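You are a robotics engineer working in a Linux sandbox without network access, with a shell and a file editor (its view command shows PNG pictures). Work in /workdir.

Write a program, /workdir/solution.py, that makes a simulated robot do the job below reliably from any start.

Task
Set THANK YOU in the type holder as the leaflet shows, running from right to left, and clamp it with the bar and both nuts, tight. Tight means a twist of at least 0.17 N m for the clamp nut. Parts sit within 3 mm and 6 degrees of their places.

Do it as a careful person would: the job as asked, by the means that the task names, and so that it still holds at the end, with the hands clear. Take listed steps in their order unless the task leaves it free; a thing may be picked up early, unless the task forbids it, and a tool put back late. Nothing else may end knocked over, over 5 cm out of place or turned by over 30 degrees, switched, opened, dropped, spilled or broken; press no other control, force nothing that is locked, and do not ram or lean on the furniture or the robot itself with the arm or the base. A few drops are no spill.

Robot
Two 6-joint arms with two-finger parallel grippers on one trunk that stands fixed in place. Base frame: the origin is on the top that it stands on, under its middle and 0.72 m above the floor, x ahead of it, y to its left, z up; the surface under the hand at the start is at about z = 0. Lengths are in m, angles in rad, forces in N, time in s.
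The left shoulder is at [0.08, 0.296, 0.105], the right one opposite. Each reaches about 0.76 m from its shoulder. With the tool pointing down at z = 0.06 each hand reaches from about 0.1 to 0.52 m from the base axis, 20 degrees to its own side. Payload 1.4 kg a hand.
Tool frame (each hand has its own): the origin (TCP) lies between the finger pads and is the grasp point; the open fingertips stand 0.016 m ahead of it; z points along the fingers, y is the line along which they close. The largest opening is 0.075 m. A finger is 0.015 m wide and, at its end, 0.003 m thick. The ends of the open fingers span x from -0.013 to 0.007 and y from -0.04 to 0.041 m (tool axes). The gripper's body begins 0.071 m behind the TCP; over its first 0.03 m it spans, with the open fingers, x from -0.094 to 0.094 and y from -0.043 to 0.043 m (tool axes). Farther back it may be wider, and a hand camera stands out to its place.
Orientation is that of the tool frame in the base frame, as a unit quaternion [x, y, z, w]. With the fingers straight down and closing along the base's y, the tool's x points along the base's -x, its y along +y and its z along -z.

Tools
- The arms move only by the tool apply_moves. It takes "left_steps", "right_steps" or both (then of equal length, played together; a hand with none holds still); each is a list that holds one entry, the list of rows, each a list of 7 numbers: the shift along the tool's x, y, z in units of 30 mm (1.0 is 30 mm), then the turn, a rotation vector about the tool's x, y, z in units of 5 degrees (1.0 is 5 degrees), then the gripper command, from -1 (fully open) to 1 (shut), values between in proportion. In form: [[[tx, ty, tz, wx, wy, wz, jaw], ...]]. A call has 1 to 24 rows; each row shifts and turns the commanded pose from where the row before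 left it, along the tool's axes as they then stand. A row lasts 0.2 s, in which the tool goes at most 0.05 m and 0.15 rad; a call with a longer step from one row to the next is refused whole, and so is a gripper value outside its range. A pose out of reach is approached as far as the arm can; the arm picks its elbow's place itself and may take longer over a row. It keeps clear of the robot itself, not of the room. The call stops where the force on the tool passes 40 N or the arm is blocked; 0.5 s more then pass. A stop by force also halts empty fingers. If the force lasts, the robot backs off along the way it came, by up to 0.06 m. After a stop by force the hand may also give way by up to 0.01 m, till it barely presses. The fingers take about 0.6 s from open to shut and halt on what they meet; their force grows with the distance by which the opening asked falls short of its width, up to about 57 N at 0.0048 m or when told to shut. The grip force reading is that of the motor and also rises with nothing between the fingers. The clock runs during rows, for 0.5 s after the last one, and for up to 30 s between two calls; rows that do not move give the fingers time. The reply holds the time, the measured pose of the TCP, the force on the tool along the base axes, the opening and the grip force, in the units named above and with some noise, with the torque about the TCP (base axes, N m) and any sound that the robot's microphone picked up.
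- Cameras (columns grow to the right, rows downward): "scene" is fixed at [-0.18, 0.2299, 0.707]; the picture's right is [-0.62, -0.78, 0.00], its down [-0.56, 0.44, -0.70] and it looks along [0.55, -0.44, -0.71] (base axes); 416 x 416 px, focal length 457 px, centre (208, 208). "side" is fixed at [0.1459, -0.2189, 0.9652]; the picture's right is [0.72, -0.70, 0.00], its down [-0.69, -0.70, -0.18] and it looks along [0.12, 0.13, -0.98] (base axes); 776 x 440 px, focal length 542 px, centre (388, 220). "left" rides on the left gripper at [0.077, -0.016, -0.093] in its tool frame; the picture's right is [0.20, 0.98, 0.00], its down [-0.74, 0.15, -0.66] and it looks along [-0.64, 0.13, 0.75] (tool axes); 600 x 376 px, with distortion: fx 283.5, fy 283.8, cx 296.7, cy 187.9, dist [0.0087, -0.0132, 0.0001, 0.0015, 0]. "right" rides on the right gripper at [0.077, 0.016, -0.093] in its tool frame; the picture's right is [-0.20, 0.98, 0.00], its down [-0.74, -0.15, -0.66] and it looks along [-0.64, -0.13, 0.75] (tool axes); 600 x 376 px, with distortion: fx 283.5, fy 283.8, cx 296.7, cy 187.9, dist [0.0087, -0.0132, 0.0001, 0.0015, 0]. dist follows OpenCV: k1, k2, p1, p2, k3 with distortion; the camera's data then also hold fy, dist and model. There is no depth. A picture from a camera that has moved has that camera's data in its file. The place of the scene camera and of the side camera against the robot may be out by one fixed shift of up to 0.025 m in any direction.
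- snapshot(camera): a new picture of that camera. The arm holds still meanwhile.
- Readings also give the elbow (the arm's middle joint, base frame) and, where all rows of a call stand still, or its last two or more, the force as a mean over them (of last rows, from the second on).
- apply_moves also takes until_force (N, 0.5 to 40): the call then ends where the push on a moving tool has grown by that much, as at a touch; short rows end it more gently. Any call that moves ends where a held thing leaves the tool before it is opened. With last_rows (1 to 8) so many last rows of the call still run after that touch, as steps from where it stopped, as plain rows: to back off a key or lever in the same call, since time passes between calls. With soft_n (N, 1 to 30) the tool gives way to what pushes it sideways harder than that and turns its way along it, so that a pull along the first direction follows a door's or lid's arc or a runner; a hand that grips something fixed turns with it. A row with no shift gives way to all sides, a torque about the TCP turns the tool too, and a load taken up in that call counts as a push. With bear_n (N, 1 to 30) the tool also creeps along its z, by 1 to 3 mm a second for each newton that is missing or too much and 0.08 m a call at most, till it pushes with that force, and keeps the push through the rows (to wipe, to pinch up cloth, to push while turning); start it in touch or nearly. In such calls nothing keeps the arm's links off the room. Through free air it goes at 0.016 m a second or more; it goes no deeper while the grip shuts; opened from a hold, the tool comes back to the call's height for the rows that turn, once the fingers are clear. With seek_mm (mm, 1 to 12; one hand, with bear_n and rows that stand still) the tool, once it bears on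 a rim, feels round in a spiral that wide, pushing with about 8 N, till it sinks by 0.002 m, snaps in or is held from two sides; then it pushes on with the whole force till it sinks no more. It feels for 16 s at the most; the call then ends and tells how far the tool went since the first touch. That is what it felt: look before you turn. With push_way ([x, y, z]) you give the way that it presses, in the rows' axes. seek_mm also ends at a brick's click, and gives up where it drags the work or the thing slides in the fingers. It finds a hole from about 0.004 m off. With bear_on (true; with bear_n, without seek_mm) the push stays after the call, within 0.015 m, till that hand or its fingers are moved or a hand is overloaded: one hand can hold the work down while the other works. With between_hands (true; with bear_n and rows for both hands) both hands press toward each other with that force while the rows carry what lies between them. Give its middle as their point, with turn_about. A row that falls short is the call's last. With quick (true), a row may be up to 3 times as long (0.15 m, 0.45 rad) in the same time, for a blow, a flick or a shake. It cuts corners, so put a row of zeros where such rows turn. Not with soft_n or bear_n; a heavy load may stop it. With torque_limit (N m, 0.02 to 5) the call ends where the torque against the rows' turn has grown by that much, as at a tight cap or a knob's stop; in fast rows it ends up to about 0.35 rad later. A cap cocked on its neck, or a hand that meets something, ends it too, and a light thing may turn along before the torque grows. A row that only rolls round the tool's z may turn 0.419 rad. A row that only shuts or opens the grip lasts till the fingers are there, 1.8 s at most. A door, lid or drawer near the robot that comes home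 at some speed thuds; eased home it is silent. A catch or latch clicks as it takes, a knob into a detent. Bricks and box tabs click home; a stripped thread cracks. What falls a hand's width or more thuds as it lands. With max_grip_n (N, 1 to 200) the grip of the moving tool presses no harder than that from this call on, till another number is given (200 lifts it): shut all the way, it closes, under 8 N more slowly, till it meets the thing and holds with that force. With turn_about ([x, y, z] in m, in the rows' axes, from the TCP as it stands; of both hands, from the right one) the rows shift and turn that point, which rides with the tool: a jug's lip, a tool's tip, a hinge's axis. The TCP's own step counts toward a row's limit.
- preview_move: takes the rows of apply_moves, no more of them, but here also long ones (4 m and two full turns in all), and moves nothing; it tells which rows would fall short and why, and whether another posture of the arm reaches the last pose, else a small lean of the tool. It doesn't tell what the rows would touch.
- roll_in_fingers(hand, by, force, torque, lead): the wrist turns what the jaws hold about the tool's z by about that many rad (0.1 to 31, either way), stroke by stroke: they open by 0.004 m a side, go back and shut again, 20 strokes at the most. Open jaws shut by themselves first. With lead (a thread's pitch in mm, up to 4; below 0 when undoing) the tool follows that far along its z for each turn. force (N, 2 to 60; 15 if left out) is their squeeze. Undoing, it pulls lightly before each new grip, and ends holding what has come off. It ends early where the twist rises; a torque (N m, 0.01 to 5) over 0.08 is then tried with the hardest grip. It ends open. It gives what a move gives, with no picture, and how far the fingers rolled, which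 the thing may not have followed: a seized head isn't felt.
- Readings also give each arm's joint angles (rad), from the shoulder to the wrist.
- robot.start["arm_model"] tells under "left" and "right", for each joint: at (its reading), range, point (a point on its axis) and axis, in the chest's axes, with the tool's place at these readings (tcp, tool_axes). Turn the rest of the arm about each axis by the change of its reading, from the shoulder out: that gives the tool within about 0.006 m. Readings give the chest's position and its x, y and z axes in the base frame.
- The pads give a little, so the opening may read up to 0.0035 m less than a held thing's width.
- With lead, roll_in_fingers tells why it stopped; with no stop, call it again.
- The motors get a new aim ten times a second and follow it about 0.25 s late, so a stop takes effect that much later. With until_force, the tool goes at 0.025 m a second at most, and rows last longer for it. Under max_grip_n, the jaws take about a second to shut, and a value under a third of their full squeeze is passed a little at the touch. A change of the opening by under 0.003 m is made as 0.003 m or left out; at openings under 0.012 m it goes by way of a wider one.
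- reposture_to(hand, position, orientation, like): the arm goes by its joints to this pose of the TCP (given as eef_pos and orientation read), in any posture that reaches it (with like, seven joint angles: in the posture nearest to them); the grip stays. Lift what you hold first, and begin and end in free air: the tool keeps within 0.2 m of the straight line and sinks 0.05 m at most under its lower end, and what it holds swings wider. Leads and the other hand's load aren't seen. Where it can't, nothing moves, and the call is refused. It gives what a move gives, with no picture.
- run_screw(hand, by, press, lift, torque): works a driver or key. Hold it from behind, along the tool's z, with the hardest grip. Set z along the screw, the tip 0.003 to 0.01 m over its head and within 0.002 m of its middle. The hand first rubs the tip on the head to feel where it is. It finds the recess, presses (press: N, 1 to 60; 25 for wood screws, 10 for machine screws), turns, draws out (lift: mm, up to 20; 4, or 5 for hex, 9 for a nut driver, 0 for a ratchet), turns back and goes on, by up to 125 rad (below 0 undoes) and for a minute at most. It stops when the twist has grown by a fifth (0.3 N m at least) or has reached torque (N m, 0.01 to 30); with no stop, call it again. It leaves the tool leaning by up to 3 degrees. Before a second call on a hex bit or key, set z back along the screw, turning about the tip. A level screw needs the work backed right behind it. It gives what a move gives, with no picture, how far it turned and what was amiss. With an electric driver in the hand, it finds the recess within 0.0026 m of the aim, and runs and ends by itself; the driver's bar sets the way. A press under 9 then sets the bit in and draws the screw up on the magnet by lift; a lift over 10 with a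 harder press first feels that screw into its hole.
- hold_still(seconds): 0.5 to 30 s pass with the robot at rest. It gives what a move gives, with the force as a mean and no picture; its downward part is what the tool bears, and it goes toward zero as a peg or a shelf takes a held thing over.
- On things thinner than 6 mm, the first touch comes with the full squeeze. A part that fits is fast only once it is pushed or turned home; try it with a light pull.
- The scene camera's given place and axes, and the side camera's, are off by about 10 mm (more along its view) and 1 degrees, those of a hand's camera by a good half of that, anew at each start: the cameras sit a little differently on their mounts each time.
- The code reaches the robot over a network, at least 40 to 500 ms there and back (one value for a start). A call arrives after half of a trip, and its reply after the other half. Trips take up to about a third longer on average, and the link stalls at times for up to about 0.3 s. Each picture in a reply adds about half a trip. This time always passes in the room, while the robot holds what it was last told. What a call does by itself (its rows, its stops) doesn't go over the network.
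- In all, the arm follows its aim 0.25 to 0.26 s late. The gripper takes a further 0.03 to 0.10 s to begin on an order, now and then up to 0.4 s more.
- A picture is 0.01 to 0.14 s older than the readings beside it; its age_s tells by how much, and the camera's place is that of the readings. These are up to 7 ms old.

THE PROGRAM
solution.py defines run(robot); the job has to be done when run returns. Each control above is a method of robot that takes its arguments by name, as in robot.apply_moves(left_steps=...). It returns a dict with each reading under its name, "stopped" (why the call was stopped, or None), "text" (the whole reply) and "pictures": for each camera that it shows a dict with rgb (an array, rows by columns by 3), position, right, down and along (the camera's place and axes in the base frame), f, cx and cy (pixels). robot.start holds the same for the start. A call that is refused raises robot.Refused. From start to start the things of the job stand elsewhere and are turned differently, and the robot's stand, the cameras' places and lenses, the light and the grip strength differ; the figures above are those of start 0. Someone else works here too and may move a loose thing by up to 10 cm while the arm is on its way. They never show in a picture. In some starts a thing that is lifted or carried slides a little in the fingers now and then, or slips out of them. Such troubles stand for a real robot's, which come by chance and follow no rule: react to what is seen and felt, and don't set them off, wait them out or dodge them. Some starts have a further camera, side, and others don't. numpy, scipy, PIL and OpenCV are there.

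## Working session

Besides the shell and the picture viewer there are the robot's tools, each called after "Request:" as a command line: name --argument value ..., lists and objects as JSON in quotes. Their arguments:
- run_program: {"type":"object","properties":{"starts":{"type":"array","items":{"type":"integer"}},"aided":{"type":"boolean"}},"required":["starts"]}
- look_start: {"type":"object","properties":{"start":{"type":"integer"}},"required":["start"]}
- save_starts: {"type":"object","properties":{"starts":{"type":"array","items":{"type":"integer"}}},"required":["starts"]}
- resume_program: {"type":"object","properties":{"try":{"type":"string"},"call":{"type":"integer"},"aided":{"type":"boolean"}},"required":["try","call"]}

Start 0 reads:
time_s: 0.0
left_eef_pos: [0.2982, 0.2426, 0.1259]
left_orientation: [0.004, 1.0, -0.008, -0.004]
left_ft_force: [-0.3, -0.1, -0.6]
left_wrist_torque: [0.02, -0.04, -0.02]
left_gripper_width: 0.075
left_grip_force: 0.1
left_joint angles: [0.194, 0.066, 0.0, 1.756, 1.326, 1.553, 0.185]
left_elbow: [0.097, 0.2929, 0.3679]
right_eef_pos: [0.3966, -0.2938, 0.1206]
right_orientation: [0.0, 1.0, 0.007, -0.012]
right_ft_force: [0.7, 0.1, -0.2]
right_wrist_torque: [0.04, -0.01, 0.0]
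right_gripper_width: 0.075
right_grip_force: 0.0
right_joint angles: [0.01, 0.45, 0.0, 1.292, 1.424, 1.557, 0.01]
right_elbow: [0.1951, -0.299, 0.3432]
chest position: [0.0001, -0.0001, 0.105]
chest axes: [[1.0, 0.0, 0.0], [0.0, 1.0, 0.0], [0.0, 0.0, 1.0]]
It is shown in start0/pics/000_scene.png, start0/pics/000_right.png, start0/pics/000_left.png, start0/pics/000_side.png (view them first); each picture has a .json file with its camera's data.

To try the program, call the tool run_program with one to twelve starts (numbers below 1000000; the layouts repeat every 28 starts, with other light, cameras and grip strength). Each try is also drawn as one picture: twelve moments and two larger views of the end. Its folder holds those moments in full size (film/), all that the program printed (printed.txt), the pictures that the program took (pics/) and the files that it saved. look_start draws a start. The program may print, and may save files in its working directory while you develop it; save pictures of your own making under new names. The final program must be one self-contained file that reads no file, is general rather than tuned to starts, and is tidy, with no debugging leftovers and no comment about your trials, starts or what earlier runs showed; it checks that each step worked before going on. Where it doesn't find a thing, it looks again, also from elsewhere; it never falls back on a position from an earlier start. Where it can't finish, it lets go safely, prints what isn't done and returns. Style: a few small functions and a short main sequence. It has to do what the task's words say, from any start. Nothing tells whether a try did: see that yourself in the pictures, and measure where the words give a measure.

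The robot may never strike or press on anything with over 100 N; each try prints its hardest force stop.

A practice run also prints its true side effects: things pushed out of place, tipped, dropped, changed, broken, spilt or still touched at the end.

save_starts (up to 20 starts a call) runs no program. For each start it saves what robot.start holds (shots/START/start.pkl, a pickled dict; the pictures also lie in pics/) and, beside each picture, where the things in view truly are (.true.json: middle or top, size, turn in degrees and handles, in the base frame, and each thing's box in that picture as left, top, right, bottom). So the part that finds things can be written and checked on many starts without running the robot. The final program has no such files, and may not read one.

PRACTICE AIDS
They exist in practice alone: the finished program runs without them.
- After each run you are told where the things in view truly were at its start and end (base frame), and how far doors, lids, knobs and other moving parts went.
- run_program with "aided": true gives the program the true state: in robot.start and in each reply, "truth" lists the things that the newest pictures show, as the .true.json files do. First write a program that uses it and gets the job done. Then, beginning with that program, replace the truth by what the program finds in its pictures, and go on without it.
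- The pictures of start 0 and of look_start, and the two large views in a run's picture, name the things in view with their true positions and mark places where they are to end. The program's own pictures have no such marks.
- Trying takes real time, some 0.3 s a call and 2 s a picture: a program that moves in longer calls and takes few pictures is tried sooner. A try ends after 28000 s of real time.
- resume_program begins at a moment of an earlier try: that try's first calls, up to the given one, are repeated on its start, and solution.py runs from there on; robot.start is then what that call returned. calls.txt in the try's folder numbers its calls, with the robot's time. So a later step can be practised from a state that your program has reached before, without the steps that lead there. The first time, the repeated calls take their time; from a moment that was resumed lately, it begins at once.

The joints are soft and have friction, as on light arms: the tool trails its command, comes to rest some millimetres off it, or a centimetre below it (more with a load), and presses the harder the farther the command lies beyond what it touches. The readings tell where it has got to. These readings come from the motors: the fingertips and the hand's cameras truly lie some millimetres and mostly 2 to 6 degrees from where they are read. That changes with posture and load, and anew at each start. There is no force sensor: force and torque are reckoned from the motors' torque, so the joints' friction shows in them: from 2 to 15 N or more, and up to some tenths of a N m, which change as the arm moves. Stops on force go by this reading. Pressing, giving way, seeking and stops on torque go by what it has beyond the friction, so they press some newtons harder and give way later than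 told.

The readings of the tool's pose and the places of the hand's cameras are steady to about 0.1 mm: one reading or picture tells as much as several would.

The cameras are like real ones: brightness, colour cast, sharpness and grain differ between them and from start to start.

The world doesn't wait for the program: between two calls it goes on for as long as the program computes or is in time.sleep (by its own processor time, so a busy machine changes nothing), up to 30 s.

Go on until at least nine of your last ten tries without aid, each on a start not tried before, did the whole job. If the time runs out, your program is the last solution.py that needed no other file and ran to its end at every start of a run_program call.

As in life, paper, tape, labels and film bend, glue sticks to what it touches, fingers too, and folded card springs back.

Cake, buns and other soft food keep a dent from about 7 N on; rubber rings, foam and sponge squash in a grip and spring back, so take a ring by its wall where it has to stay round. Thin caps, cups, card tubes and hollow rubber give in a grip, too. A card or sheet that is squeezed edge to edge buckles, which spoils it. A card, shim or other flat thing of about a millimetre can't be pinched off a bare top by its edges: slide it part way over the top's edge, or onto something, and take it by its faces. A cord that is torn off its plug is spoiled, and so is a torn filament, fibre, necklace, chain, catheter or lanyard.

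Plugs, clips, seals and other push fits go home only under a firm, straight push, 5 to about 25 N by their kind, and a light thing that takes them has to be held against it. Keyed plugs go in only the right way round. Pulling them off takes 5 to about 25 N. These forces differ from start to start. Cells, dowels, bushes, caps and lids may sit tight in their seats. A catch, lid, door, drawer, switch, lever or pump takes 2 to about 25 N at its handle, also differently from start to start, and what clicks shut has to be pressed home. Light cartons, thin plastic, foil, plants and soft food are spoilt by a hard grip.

```bash
cd /workdir; ls -laR . | head -50; nproc; free -g; python3 -c "import numpy, scipy, cv2, PIL; print(numpy.__version__, scipy.__version__, cv2.__version__, PIL.__version__)"; python3 --version; cat start0/pics/*.json
```

```text
.:
total 16
drwxr-xr-x  4 agent agent 4096 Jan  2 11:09 .
drwxr-xr-x 22 root  root  4096 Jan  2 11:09 ..
drwxr-xr-x  2 agent agent 4096 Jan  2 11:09 pics
drwxr-xr-x  3 agent agent 4096 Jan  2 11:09 start0

./pics:
total 8
drwxr-xr-x 2 agent agent 4096 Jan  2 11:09 .
drwxr-xr-x 4 agent agent 4096 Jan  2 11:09 ..

./start0:
total 12
drwxr-xr-x 3 agent agent 4096 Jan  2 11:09 .
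drwxr-xr-x 4 agent agent 4096 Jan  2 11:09 ..
drwxr-xr-x 2 agent agent 4096 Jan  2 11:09 pics

./start0/pics:
total 1568
drwxr-xr-x 2 agent agent   4096 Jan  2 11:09 .
drwxr-xr-x 3 agent agent   4096 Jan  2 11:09 ..
-rw-r--r-- 1 agent agent    277 Jan  1  1970 000_left.json
-rw-r--r-- 1 agent agent 318485 Jan  1  1970 000_left.png
-rw-r--r-- 1 agent agent    278 Jan  1  1970 000_right.json
-rw-r--r-- 1 agent agent 300341 Jan  1  1970 000_right.png
-rw-r--r-- 1 agent agent    197 Jan  1  1970 000_scene.json
-rw-r--r-- 1 agent agent 332589 Jan  1  1970 000_scene.png
-rw-r--r-- 1 agent agent    198 Jan  1  1970 000_side.json
-rw-r--r-- 1 agent agent 619338 Jan  1  1970 000_side.png
2
               total        used        free      shared  buff/cache   available
Mem:               3           0           3           0           0           3
Swap:              0           0           0
2.3.5 1.16.1 4.12.0 12.3.0
Python 3.13.15
{"position": [0.2228, 0.2282, 0.2211], "right": [-0.1945, 0.9808, -0.0126], "down": [0.7457, 0.1561, 0.6478], "along": [0.6373, 0.1166, -0.7617], "f": 283.5, "cx": 296.7, "cy": 187.9, "fy": 283.8, "dist": [0.0087, -0.0132, 0.0001, 0.0015, 0], "model": "radial", "age_s": 0.053}{"position": [0.3217, -0.2797, 0.2164], "right": [0.2029, 0.9792, 0.0093], "down": [0.7542, -0.1623, 0.6363], "along": [0.6246, -0.1221, -0.7714], "f": 283.5, "cx": 296.7, "cy": 187.9, "fy": 283.8, "dist": [0.0087, -0.0132, 0.0001, 0.0015, 0], "model": "radial", "age_s": 0.043}{"position": [-0.18, 0.2299, 0.707], "right": [-0.6212, -0.7837, 0.0], "down": [-0.5586, 0.4428, -0.7013], "along": [0.5496, -0.4356, -0.7129], "f": 457.0, "cx": 208.0, "cy": 208.0, "age_s": 0.036}{"position": [0.1459, -0.2189, 0.9652], "right": [0.7163, -0.6978, 0.0], "down": [-0.6867, -0.7049, -0.1777],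 "along": [0.124, 0.1273, -0.9841], "f": 542.4, "cx": 388.0, "cy": 220.0, "age_s": 0.038}
```

View /workdir/start0/pics/000_scene.png

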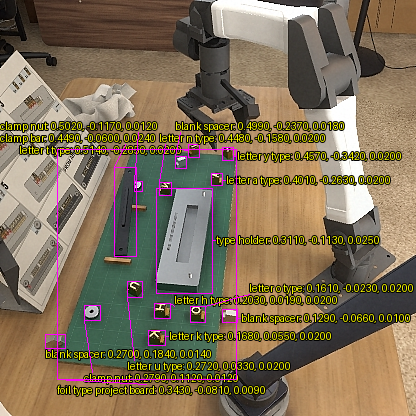

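View /workdir/start0/pics/000_right.png

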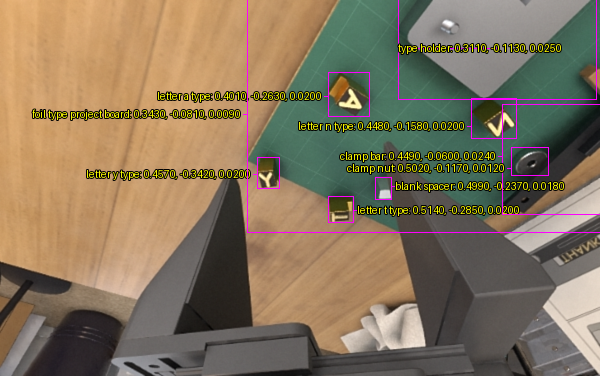

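View /workdir/start0/pics/000_left.png

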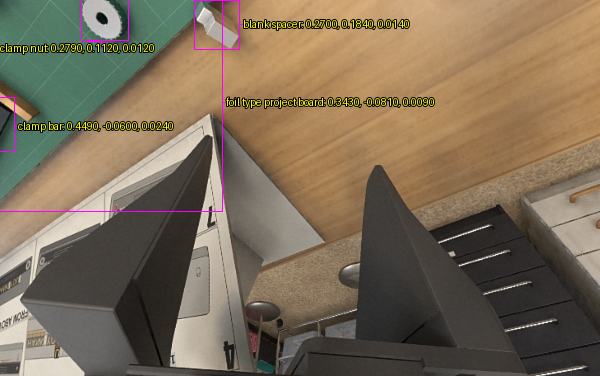

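View /workdir/start0/pics/000_side.png

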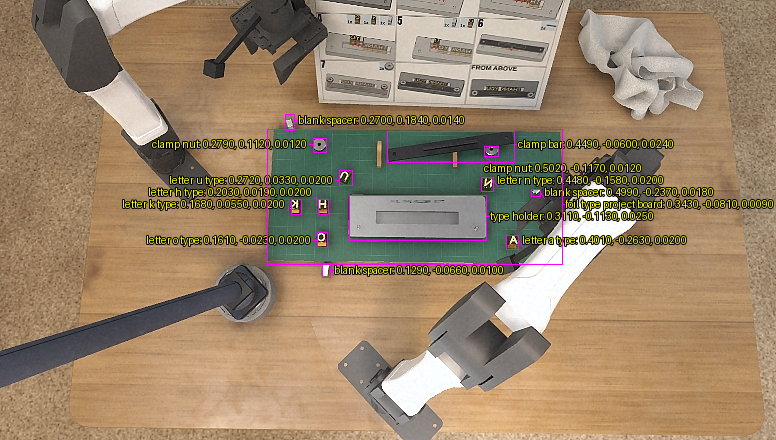

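Request:
save_starts --starts '[0,1,2,3,4,5,6,7,8,9,10,11,12,13,14,15,16,17,18,19]'

```text
shots/0: start.pkl, pics/000_scene.true.json, pics/000_right.true.json, pics/000_left.true.json, pics/000_side.true.json
shots/1: start.pkl, pics/000_scene.true.json, pics/000_right.true.json, pics/000_left.true.json, pics/000_side.true.json
shots/2: start.pkl, pics/000_scene.true.json, pics/000_right.true.json, pics/000_left.true.json, pics/000_side.true.json
shots/3: start.pkl, pics/000_scene.true.json, pics/000_right.true.json, pics/000_left.true.json, pics/000_side.true.json
shots/4: start.pkl, pics/000_scene.true.json, pics/000_right.true.json, pics/000_left.true.json, pics/000_side.true.json
shots/5: start.pkl, pics/000_scene.true.json, pics/000_right.true.json, pics/000_left.true.json, pics/000_side.true.json
shots/6: start.pkl, pics/000_scene.true.json, pics/000_right.true.json, pics/000_left.true.json, pics/000_side.true.json
shots/7: start.pkl, pics/000_scene.true.json, pics/000_right.true.json, pics/000_left.true.json, pics/000_side.true.json
shots/8: start.pkl, pics/000_scene.true.json, pics/000_right.true.json, pics/000_left.true.json, pics/000_side.true.json
shots/9: start.pkl, pics/000_scene.true.json, pics/000_right.true.json, pics/000_left.true.json, pics/000_side.true.json
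shots/10: start.pkl, pics/000_scene.true.json, pics/000_right.true.json, pics/000_left.true.json, pics/000_side.true.json
start 11: the simulator could not run this start; take another
shots/12: start.pkl, pics/000_scene.true.json, pics/000_right.true.json, pics/000_left.true.json, pics/000_side.true.json
shots/13: start.pkl, pics/000_scene.true.json, pics/000_right.true.json, pics/000_left.true.json, pics/000_side.true.json
shots/14: start.pkl, pics/000_scene.true.json, pics/000_right.true.json, pics/000_left.true.json, pics/000_side.true.json
shots/15: start.pkl, pics/000_scene.true.json, pics/000_right.true.json, pics/000_left.true.json, pics/000_side.true.json
shots/16: start.pkl, pics/000_scene.true.json, pics/000_right.true.json, pics/000_left.true.json, pics/000_side.true.json
shots/17: start.pkl, pics/000_scene.true.json, pics/000_right.true.json, pics/000_left.true.json, pics/000_side.true.json
shots/18: start.pkl, pics/000_scene.true.json, pics/000_right.true.json, pics/000_left.true.json, pics/000_side.true.json
shots/19: start.pkl, pics/000_scene.true.json, pics/000_right.true.json, pics/000_left.true.json, pics/000_side.true.json
```

Request:
look_start --start 1

```text
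time_s: 0.0
left_eef_pos: [0.293, 0.3725, 0.1151]
left_orientation: [-0.005, 1.0, -0.008, -0.002]
left_ft_force: [-0.9, -0.2, 0.2]
left_wrist_torque: [0.02, -0.04, 0.02]
left_gripper_width: 0.075
left_grip_force: 0.0
left_joint angles: [-0.265, 0.063, 0.0, 1.801, 1.288, 1.557, -0.255]
left_elbow: [0.0949, 0.3101, 0.3689]
right_eef_pos: [0.3987, -0.294, 0.1207]
right_orientation: [0.003, 1.0, 0.007, -0.008]
right_ft_force: [-1.0, 0.1, -0.8]
right_wrist_torque: [0.01, -0.03, 0.0]
right_gripper_width: 0.075
right_grip_force: 0.0
right_joint angles: [0.009, 0.452, 0.0, 1.288, 1.419, 1.557, 0.016]
right_elbow: [0.1959, -0.2988, 0.3419]
chest position: [0.0, -0.0, 0.1049]
chest axes: [[1.0, 0.0, 0.0], [0.0, 1.0, 0.0], [0.0, 0.0, 1.0]]
pictures: runs/002_start1/pics/000_scene.png, runs/002_start1/pics/000_right.png, runs/002_start1/pics/000_left.png, runs/002_start1/pics/000_side.png
```

```bash
cd /workdir; ls -R shots/0; cat shots/0/pics/000_side.true.json; echo; python3 -c "
import pickle
s=pickle.load(open('shots/0/start.pkl','rb'))
for k,v in s.items():
    if k=='pictures':
        for c,p in v.items(): print(c,{a:(b.shape if a=='rgb' else b) for a,b in p.items()})
    else: print(k,':',v)
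"; for i in shots/*; do echo $i $(ls $i/pics | grep png); done
```

```text
shots/0:
pics
start.pkl

shots/0/pics:
000_left.json
000_left.png
000_left.true.json
000_right.json
000_right.png
000_right.true.json
000_scene.json
000_scene.png
000_scene.true.json
000_side.json
000_side.png
000_side.true.json
{"time_s": 0.0, "things": [{"name": "type holder", "centre": [0.311, -0.113, 0.025], "size": [0.244, 0.076, 0.034], "yaw": -45.0, "tilt": 0, "foot_top_z": [0.008, 0.042], "box": [349, 195, 486, 240]}, {"name": "blank spacer", "centre": [0.129, -0.066, 0.01], "size": [0.01, 0.023, 0.02], "yaw": 129.0, "tilt": 0, "foot_top_z": [0.0, 0.02], "box": [322, 263, 330, 277]}, {"name": "letter t type", "centre": [0.514, -0.285, 0.02], "size": [0.013, 0.023, 0.023], "yaw": 172.0, "tilt": 0, "foot_top_z": [0.008, 0.031]}, {"name": "letter h type", "centre": [0.203, 0.019, 0.02], "size": [0.015, 0.023, 0.023], "yaw": -45.0, "tilt": 0, "foot_top_z": [0.008, 0.031], "box": [318, 199, 328, 214]}, {"name": "letter a type", "centre": [0.401, -0.263, 0.02], "size": [0.016, 0.023, 0.023], "yaw": -45.0, "tilt": 0, "foot_top_z": [0.008, 0.031], "box": [506, 235, 518, 249]}, {"name": "letter n type", "centre": [0.448, -0.158, 0.02], "size": [0.015, 0.023, 0.023], "yaw": 125.0, "tilt": 0, "foot_top_z": [0.008, 0.031], "box": [481, 177, 493, 191]}, {"name": "letter k type", "centre": [0.168, 0.055, 0.02], "size": [0.014, 0.023, 0.023], "yaw": -45.0, "tilt": 0, "foot_top_z": [0.008, 0.031], "box": [291, 199, 301, 214]}, {"name": "blank spacer", "centre": [0.27, 0.184, 0.014], "size": [0.01, 0.023, 0.02], "yaw": -31.0, "tilt": 29, "foot_top_z": [0.0, 0.028], "box": [285, 114, 294, 130]}, {"name": "letter y type", "centre": [0.457, -0.342, 0.02], "size": [0.014, 0.023, 0.023], "yaw": 84.0, "tilt": 0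, "foot_top_z": [0.008, 0.031]}, {"name": "letter o type", "centre": [0.161, -0.023, 0.02], "size": [0.016, 0.023, 0.023], "yaw": -45.0, "tilt": 0, "foot_top_z": [0.008, 0.031], "box": [317, 232, 327, 247]}, {"name": "letter u type", "centre": [0.272, 0.033, 0.02], "size": [0.014, 0.023, 0.023], "yaw": 112.0, "tilt": 0, "foot_top_z": [0.008, 0.031], "box": [339, 170, 352, 185]}, {"name": "blank spacer", "centre": [0.499, -0.237, 0.018], "size": [0.01, 0.023, 0.02], "yaw": 169.0, "tilt": 0, "foot_top_z": [0.008, 0.028], "box": [531, 189, 540, 196]}, {"name": "clamp bar", "centre": [0.449, -0.06, 0.024], "size": [0.232, 0.024, 0.012], "yaw": 143.0, "tilt": 5, "foot_top_z": [0.008, 0.039], "box": [387, 131, 514, 162]}, {"name": "clamp nut", "centre": [0.279, 0.112, 0.012], "size": [0.024, 0.024, 0.008], "yaw": -45.0, "tilt": 0, "foot_top_z": [0.008, 0.017], "box": [313, 138, 326, 152]}, {"name": "clamp nut", "centre": [0.502, -0.117, 0.012], "size": [0.024, 0.024, 0.008], "yaw": 48.0, "tilt": 0, "foot_top_z": [0.008, 0.017], "box": [484, 146, 498, 156]}, {"name": "foil type project board", "centre": [0.343, -0.081, 0.009], "size": [0.54, 0.25, 0.018], "yaw": -45.0, "tilt": 0, "foot_top_z": [0.0, 0.018], "box": [267, 129, 562, 264]}]}
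stopped : None
text : time_s: 0.0
left_eef_pos: [0.2982, 0.2426, 0.1259]
left_orientation: [0.004, 1.0, -0.008, -0.004]
left_ft_force: [-0.3, -0.1, -0.6]
left_wrist_torque: [0.02, -0.04, -0.02]
left_gripper_width: 0.075
left_grip_force: 0.1
left_joint angles: [0.194, 0.066, 0.0, 1.756, 1.326, 1.553, 0.185]
left_elbow: [0.097, 0.2929, 0.3679]
right_eef_pos: [0.3966, -0.2938, 0.1206]
right_orientation: [0.0, 1.0, 0.007, -0.012]
right_ft_force: [0.7, 0.1, -0.2]
right_wrist_torque: [0.04, -0.01, 0.0]
right_gripper_width: 0.075
right_grip_force: 0.0
right_joint angles: [0.01, 0.45, 0.0, 1.292, 1.424, 1.557, 0.01]
right_elbow: [0.1951, -0.299, 0.3432]
chest position: [0.0001, -0.0001, 0.105]
chest axes: [[1.0, 0.0, 0.0], [0.0, 1.0, 0.0], [0.0, 0.0, 1.0]]
time_s : 0.0
left_eef_pos : [0.2982, 0.2426, 0.1259]
left_orientation : [0.004, 1.0, -0.008, -0.004]
left_ft_force : [-0.3, -0.1, -0.6]
left_wrist_torque : [0.02, -0.04, -0.02]
left_gripper_width : 0.075
left_grip_force : 0.1
left_joint angles : [0.194, 0.066, 0.0, 1.756, 1.326, 1.553, 0.185]
left_elbow : [0.097, 0.2929, 0.3679]
right_eef_pos : [0.3966, -0.2938, 0.1206]
right_orientation : [0.0, 1.0, 0.007, -0.012]
right_ft_force : [0.7, 0.1, -0.2]
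right_wrist_torque : [0.04, -0.01, 0.0]
right_gripper_width : 0.075
right_grip_force : 0.0
right_joint angles : [0.01, 0.45, 0.0, 1.292, 1.424, 1.557, 0.01]
right_elbow : [0.1951, -0.299, 0.3432]
chest position : [0.0001, -0.0001, 0.105]
chest axes : [[1.0, 0.0, 0.0], [0.0, 1.0, 0.0], [0.0, 0.0, 1.0]]
scene {'position': array([-0.18  ,  0.2299,  0.707 ]), 'right': array([-0.6212, -0.7837,  0.    ]), 'down': array([-0.5586,  0.4428, -0.7013]), 'along': array([ 0.5496, -0.4356, -0.7129]), 'f': 457.0, 'cx': 208.0, 'cy': 208.0, 'age_s': 0.036, 'rgb': (416, 416, 3)}
right {'position': array([ 0.3217, -0.2797,  0.2164]), 'right': array([0.2029, 0.9792, 0.0093]), 'down': array([ 0.7542, -0.1623,  0.6363]), 'along': array([ 0.6246, -0.1221, -0.7714]), 'f': 283.5, 'cx': 296.7, 'cy': 187.9, 'fy': 283.8, 'dist': array([ 0.0087, -0.0132,  0.0001,  0.0015,  0.    ]), 'model': 'radial', 'age_s': 0.043, 'rgb': (376, 600, 3)}
left {'position': array([0.2228, 0.2282, 0.2211]), 'right': array([-0.1945,  0.9808, -0.0126]), 'down': array([0.7457, 0.1561, 0.6478]), 'along': array([ 0.6373,  0.1166, -0.7617]), 'f': 283.5, 'cx': 296.7, 'cy': 187.9, 'fy': 283.8, 'dist': array([ 0.0087, -0.0132,  0.0001,  0.0015,  0.    ]), 'model': 'radial', 'age_s': 0.053, 'rgb': (376, 600, 3)}
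side {'position': array([ 0.1459, -0.2189,  0.9652]), 'right': array([ 0.7163, -0.6978,  0.    ]), 'down': array([-0.6867, -0.7049, -0.1777]), 'along': array([ 0.124 ,  0.1273, -0.9841]), 'f': 542.4, 'cx': 388.0, 'cy': 220.0, 'age_s': 0.038, 'rgb': (440, 776, 3)}
arm_model : {'left': {'at': [0.19303, 0.06615, 0.0, 1.75493, 1.32662, 1.55404, 0.18448], 'range': [[-2.58309, 3.01942], [-1.53589, 2.05949], [0.0, 0.0], [0.03491, 3.05433], [-1.53589, 1.53589], [0.03491, 3.10669], [-2.05949, 2.05949]], 'point': [[0.06, 0.3, -0.0409], [0.0796, 0.2961, 0.0], [0.0796, 0.2961, 0.0], [0.0968, 0.2928, 0.2635], [0.3443, 0.2444, 0.2609], [0.3826, 0.237, 0.1867], [0.3435, 0.244, 0.1516]], 'axis': [[0.0, 0.0, -1.0], [0.1918, 0.9814, 0.0], [0.0, 0.0, 0.0], [0.1918, 0.9814, 0.0], [0.1918, 0.9814, 0.0], [0.9814, -0.1918, -0.0061], [0.0092, 0.0152, 0.9998]], 'slides': [False, False, False, False, False, False, False], 'tcp': [0.2983, 0.2424, 0.021], 'tool_axes': [[-0.9999, 0.0085, 0.009], [0.0084, 0.9998, -0.0153], [-0.0092, -0.0152, -0.9998]]}, 'right': {'at': [0.01047, 0.45099, 0.0, 1.29137, 1.42367, 1.55666, 0.01012], 'range': [[-2.58309, 3.01942], [-1.53589, 2.05949], [0.0, 0.0], [0.03491, 3.05433], [-1.53589, 1.53589], [0.03491, 3.10669], [-2.05949, 2.05949]], 'point': [[0.06, -0.3, -0.0409], [0.08, -0.2998, 0.0], [0.08, -0.2998, 0.0], [0.1951, -0.2986, 0.2376], [0.4467, -0.2959, 0.2549], [0.4844, -0.2955, 0.18], [0.444, -0.2955, 0.1457]], 'axis': [[0.0, 0.0, 1.0], [-0.0105, 0.9999, 0.0], [0.0, 0.0, 0.0], [-0.0105, 0.9999, 0.0], [-0.0105, 0.9999, 0.0], [-0.9997, -0.0105, 0.0243], [-0.0245, 0.014, -0.9996]], 'slides': [False, False, False, False, False, False, False], 'tcp': [0.3968, -0.2937, 0.0158], 'tool_axes': [[-0.9997, -0.0004, 0.0245], [0.0, 0.9999, 0.014], [-0.0245, 0.014, -0.9996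]]}}
shots/0 000_left.png 000_right.png 000_scene.png 000_side.png
shots/1 000_left.png 000_right.png 000_scene.png 000_side.png
shots/10 000_left.png 000_right.png 000_scene.png 000_side.png
shots/12 000_left.png 000_right.png 000_scene.png 000_side.png
shots/13 000_left.png 000_right.png 000_scene.png 000_side.png
shots/14 000_left.png 000_right.png 000_scene.png 000_side.png
shots/15 000_left.png 000_right.png 000_scene.png 000_side.png
shots/16 000_left.png 000_right.png 000_scene.png 000_side.png
shots/17 000_left.png 000_right.png 000_scene.png 000_side.png
shots/18 000_left.png 000_right.png 000_scene.png 000_side.png
shots/19 000_left.png 000_right.png 000_scene.png 000_side.png
shots/2 000_left.png 000_right.png 000_scene.png 000_side.png
shots/3 000_left.png 000_right.png 000_scene.png 000_side.png
shots/4 000_left.png 000_right.png 000_scene.png 000_side.png
shots/5 000_left.png 000_right.png 000_scene.png 000_side.png
shots/6 000_left.png 000_right.png 000_scene.png 000_side.png
shots/7 000_left.png 000_right.png 000_scene.png 000_side.png
shots/8 000_left.png 000_right.png 000_scene.png 000_side.png
shots/9 000_left.png 000_right.png 000_scene.png 000_side.png
```

Request:
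save_starts --starts '[20,21,22,23,24,25,26,27,28,29,39]'

```text
shots/20: start.pkl, pics/000_scene.true.json, pics/000_right.true.json, pics/000_left.true.json, pics/000_side.true.json
shots/21: start.pkl, pics/000_scene.true.json, pics/000_right.true.json, pics/000_left.true.json, pics/000_side.true.json
shots/22: start.pkl, pics/000_scene.true.json, pics/000_right.true.json, pics/000_left.true.json, pics/000_side.true.json
shots/23: start.pkl, pics/000_scene.true.json, pics/000_right.true.json, pics/000_left.true.json, pics/000_side.true.json
shots/24: start.pkl, pics/000_scene.true.json, pics/000_right.true.json, pics/000_left.true.json, pics/000_side.true.json
shots/25: start.pkl, pics/000_scene.true.json, pics/000_right.true.json, pics/000_left.true.json, pics/000_side.true.json
shots/26: start.pkl, pics/000_scene.true.json, pics/000_right.true.json, pics/000_left.true.json, pics/000_side.true.json
shots/27: start.pkl, pics/000_scene.true.json, pics/000_right.true.json, pics/000_left.true.json, pics/000_side.true.json
shots/28: start.pkl, pics/000_scene.true.json, pics/000_right.true.json, pics/000_left.true.json, pics/000_side.true.json
shots/29: start.pkl, pics/000_scene.true.json, pics/000_right.true.json, pics/000_left.true.json, pics/000_side.true.json
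shots/39: start.pkl, pics/000_scene.true.json, pics/000_right.true.json, pics/000_left.true.json, pics/000_side.true.json
```

```bash
cd /workdir; mkdir -p dev tmp; cat > dev/montage.py <<'E'
import cv2, numpy as np, sys, glob, os
def montage(files, cols, scale=1.0, out='tmp/m.png', labels=None):
    ims=[cv2.imread(f) if isinstance(f,str) else f for f in files]
    ims=[cv2.resize(i,None,fx=scale,fy=scale,interpolation=cv2.INTER_AREA if scale<1 else cv2.INTER_CUBIC) for i in ims]
    h=max(i.shape[0] for i in ims); w=max(i.shape[1] for i in ims)
    rows=(len(ims)+cols-1)//cols
    M=np.zeros((rows*h,cols*w,3),np.uint8)
    for k,i in enumerate(ims):
        if i.ndim==2: i=cv2.cvtColor(i,cv2.COLOR_GRAY2BGR)
        r,c=divmod(k,cols); M[r*h:r*h+i.shape[0],c*w:c*w+i.shape[1]]=i
        lab=labels[k] if labels else (files[k][-30:] if isinstance(files[k],str) else str(k))
        cv2.putText(M,lab,(c*w+3,r*h+14),0,0.45,(0,255,255),1)
    cv2.imwrite(out,M)
if __name__=='__main__':
    montage(sys.argv[4:],int(sys.argv[2]),float(sys.argv[3]),sys.argv[1])
E
for i in shots/*; do echo $i $(ls $i/pics | grep png); done | grep -v side
python3 dev/montage.py tmp/m1.png 3 0.85 $(for i in 0 1 2 3 4 5 6 7 8 9 10 12; do echo shots/$i/pics/000_side.png; done)
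python3 - <<'E'
import cv2
i=cv2.imread('/workdir/shots/0/pics/000_side.png')
cv2.imwrite('/workdir/tmp/a.png',cv2.resize(i[0:290,250:590],None,fx=4,fy=4,interpolation=cv2.INTER_CUBIC))
E
```

```text
(no output)
```

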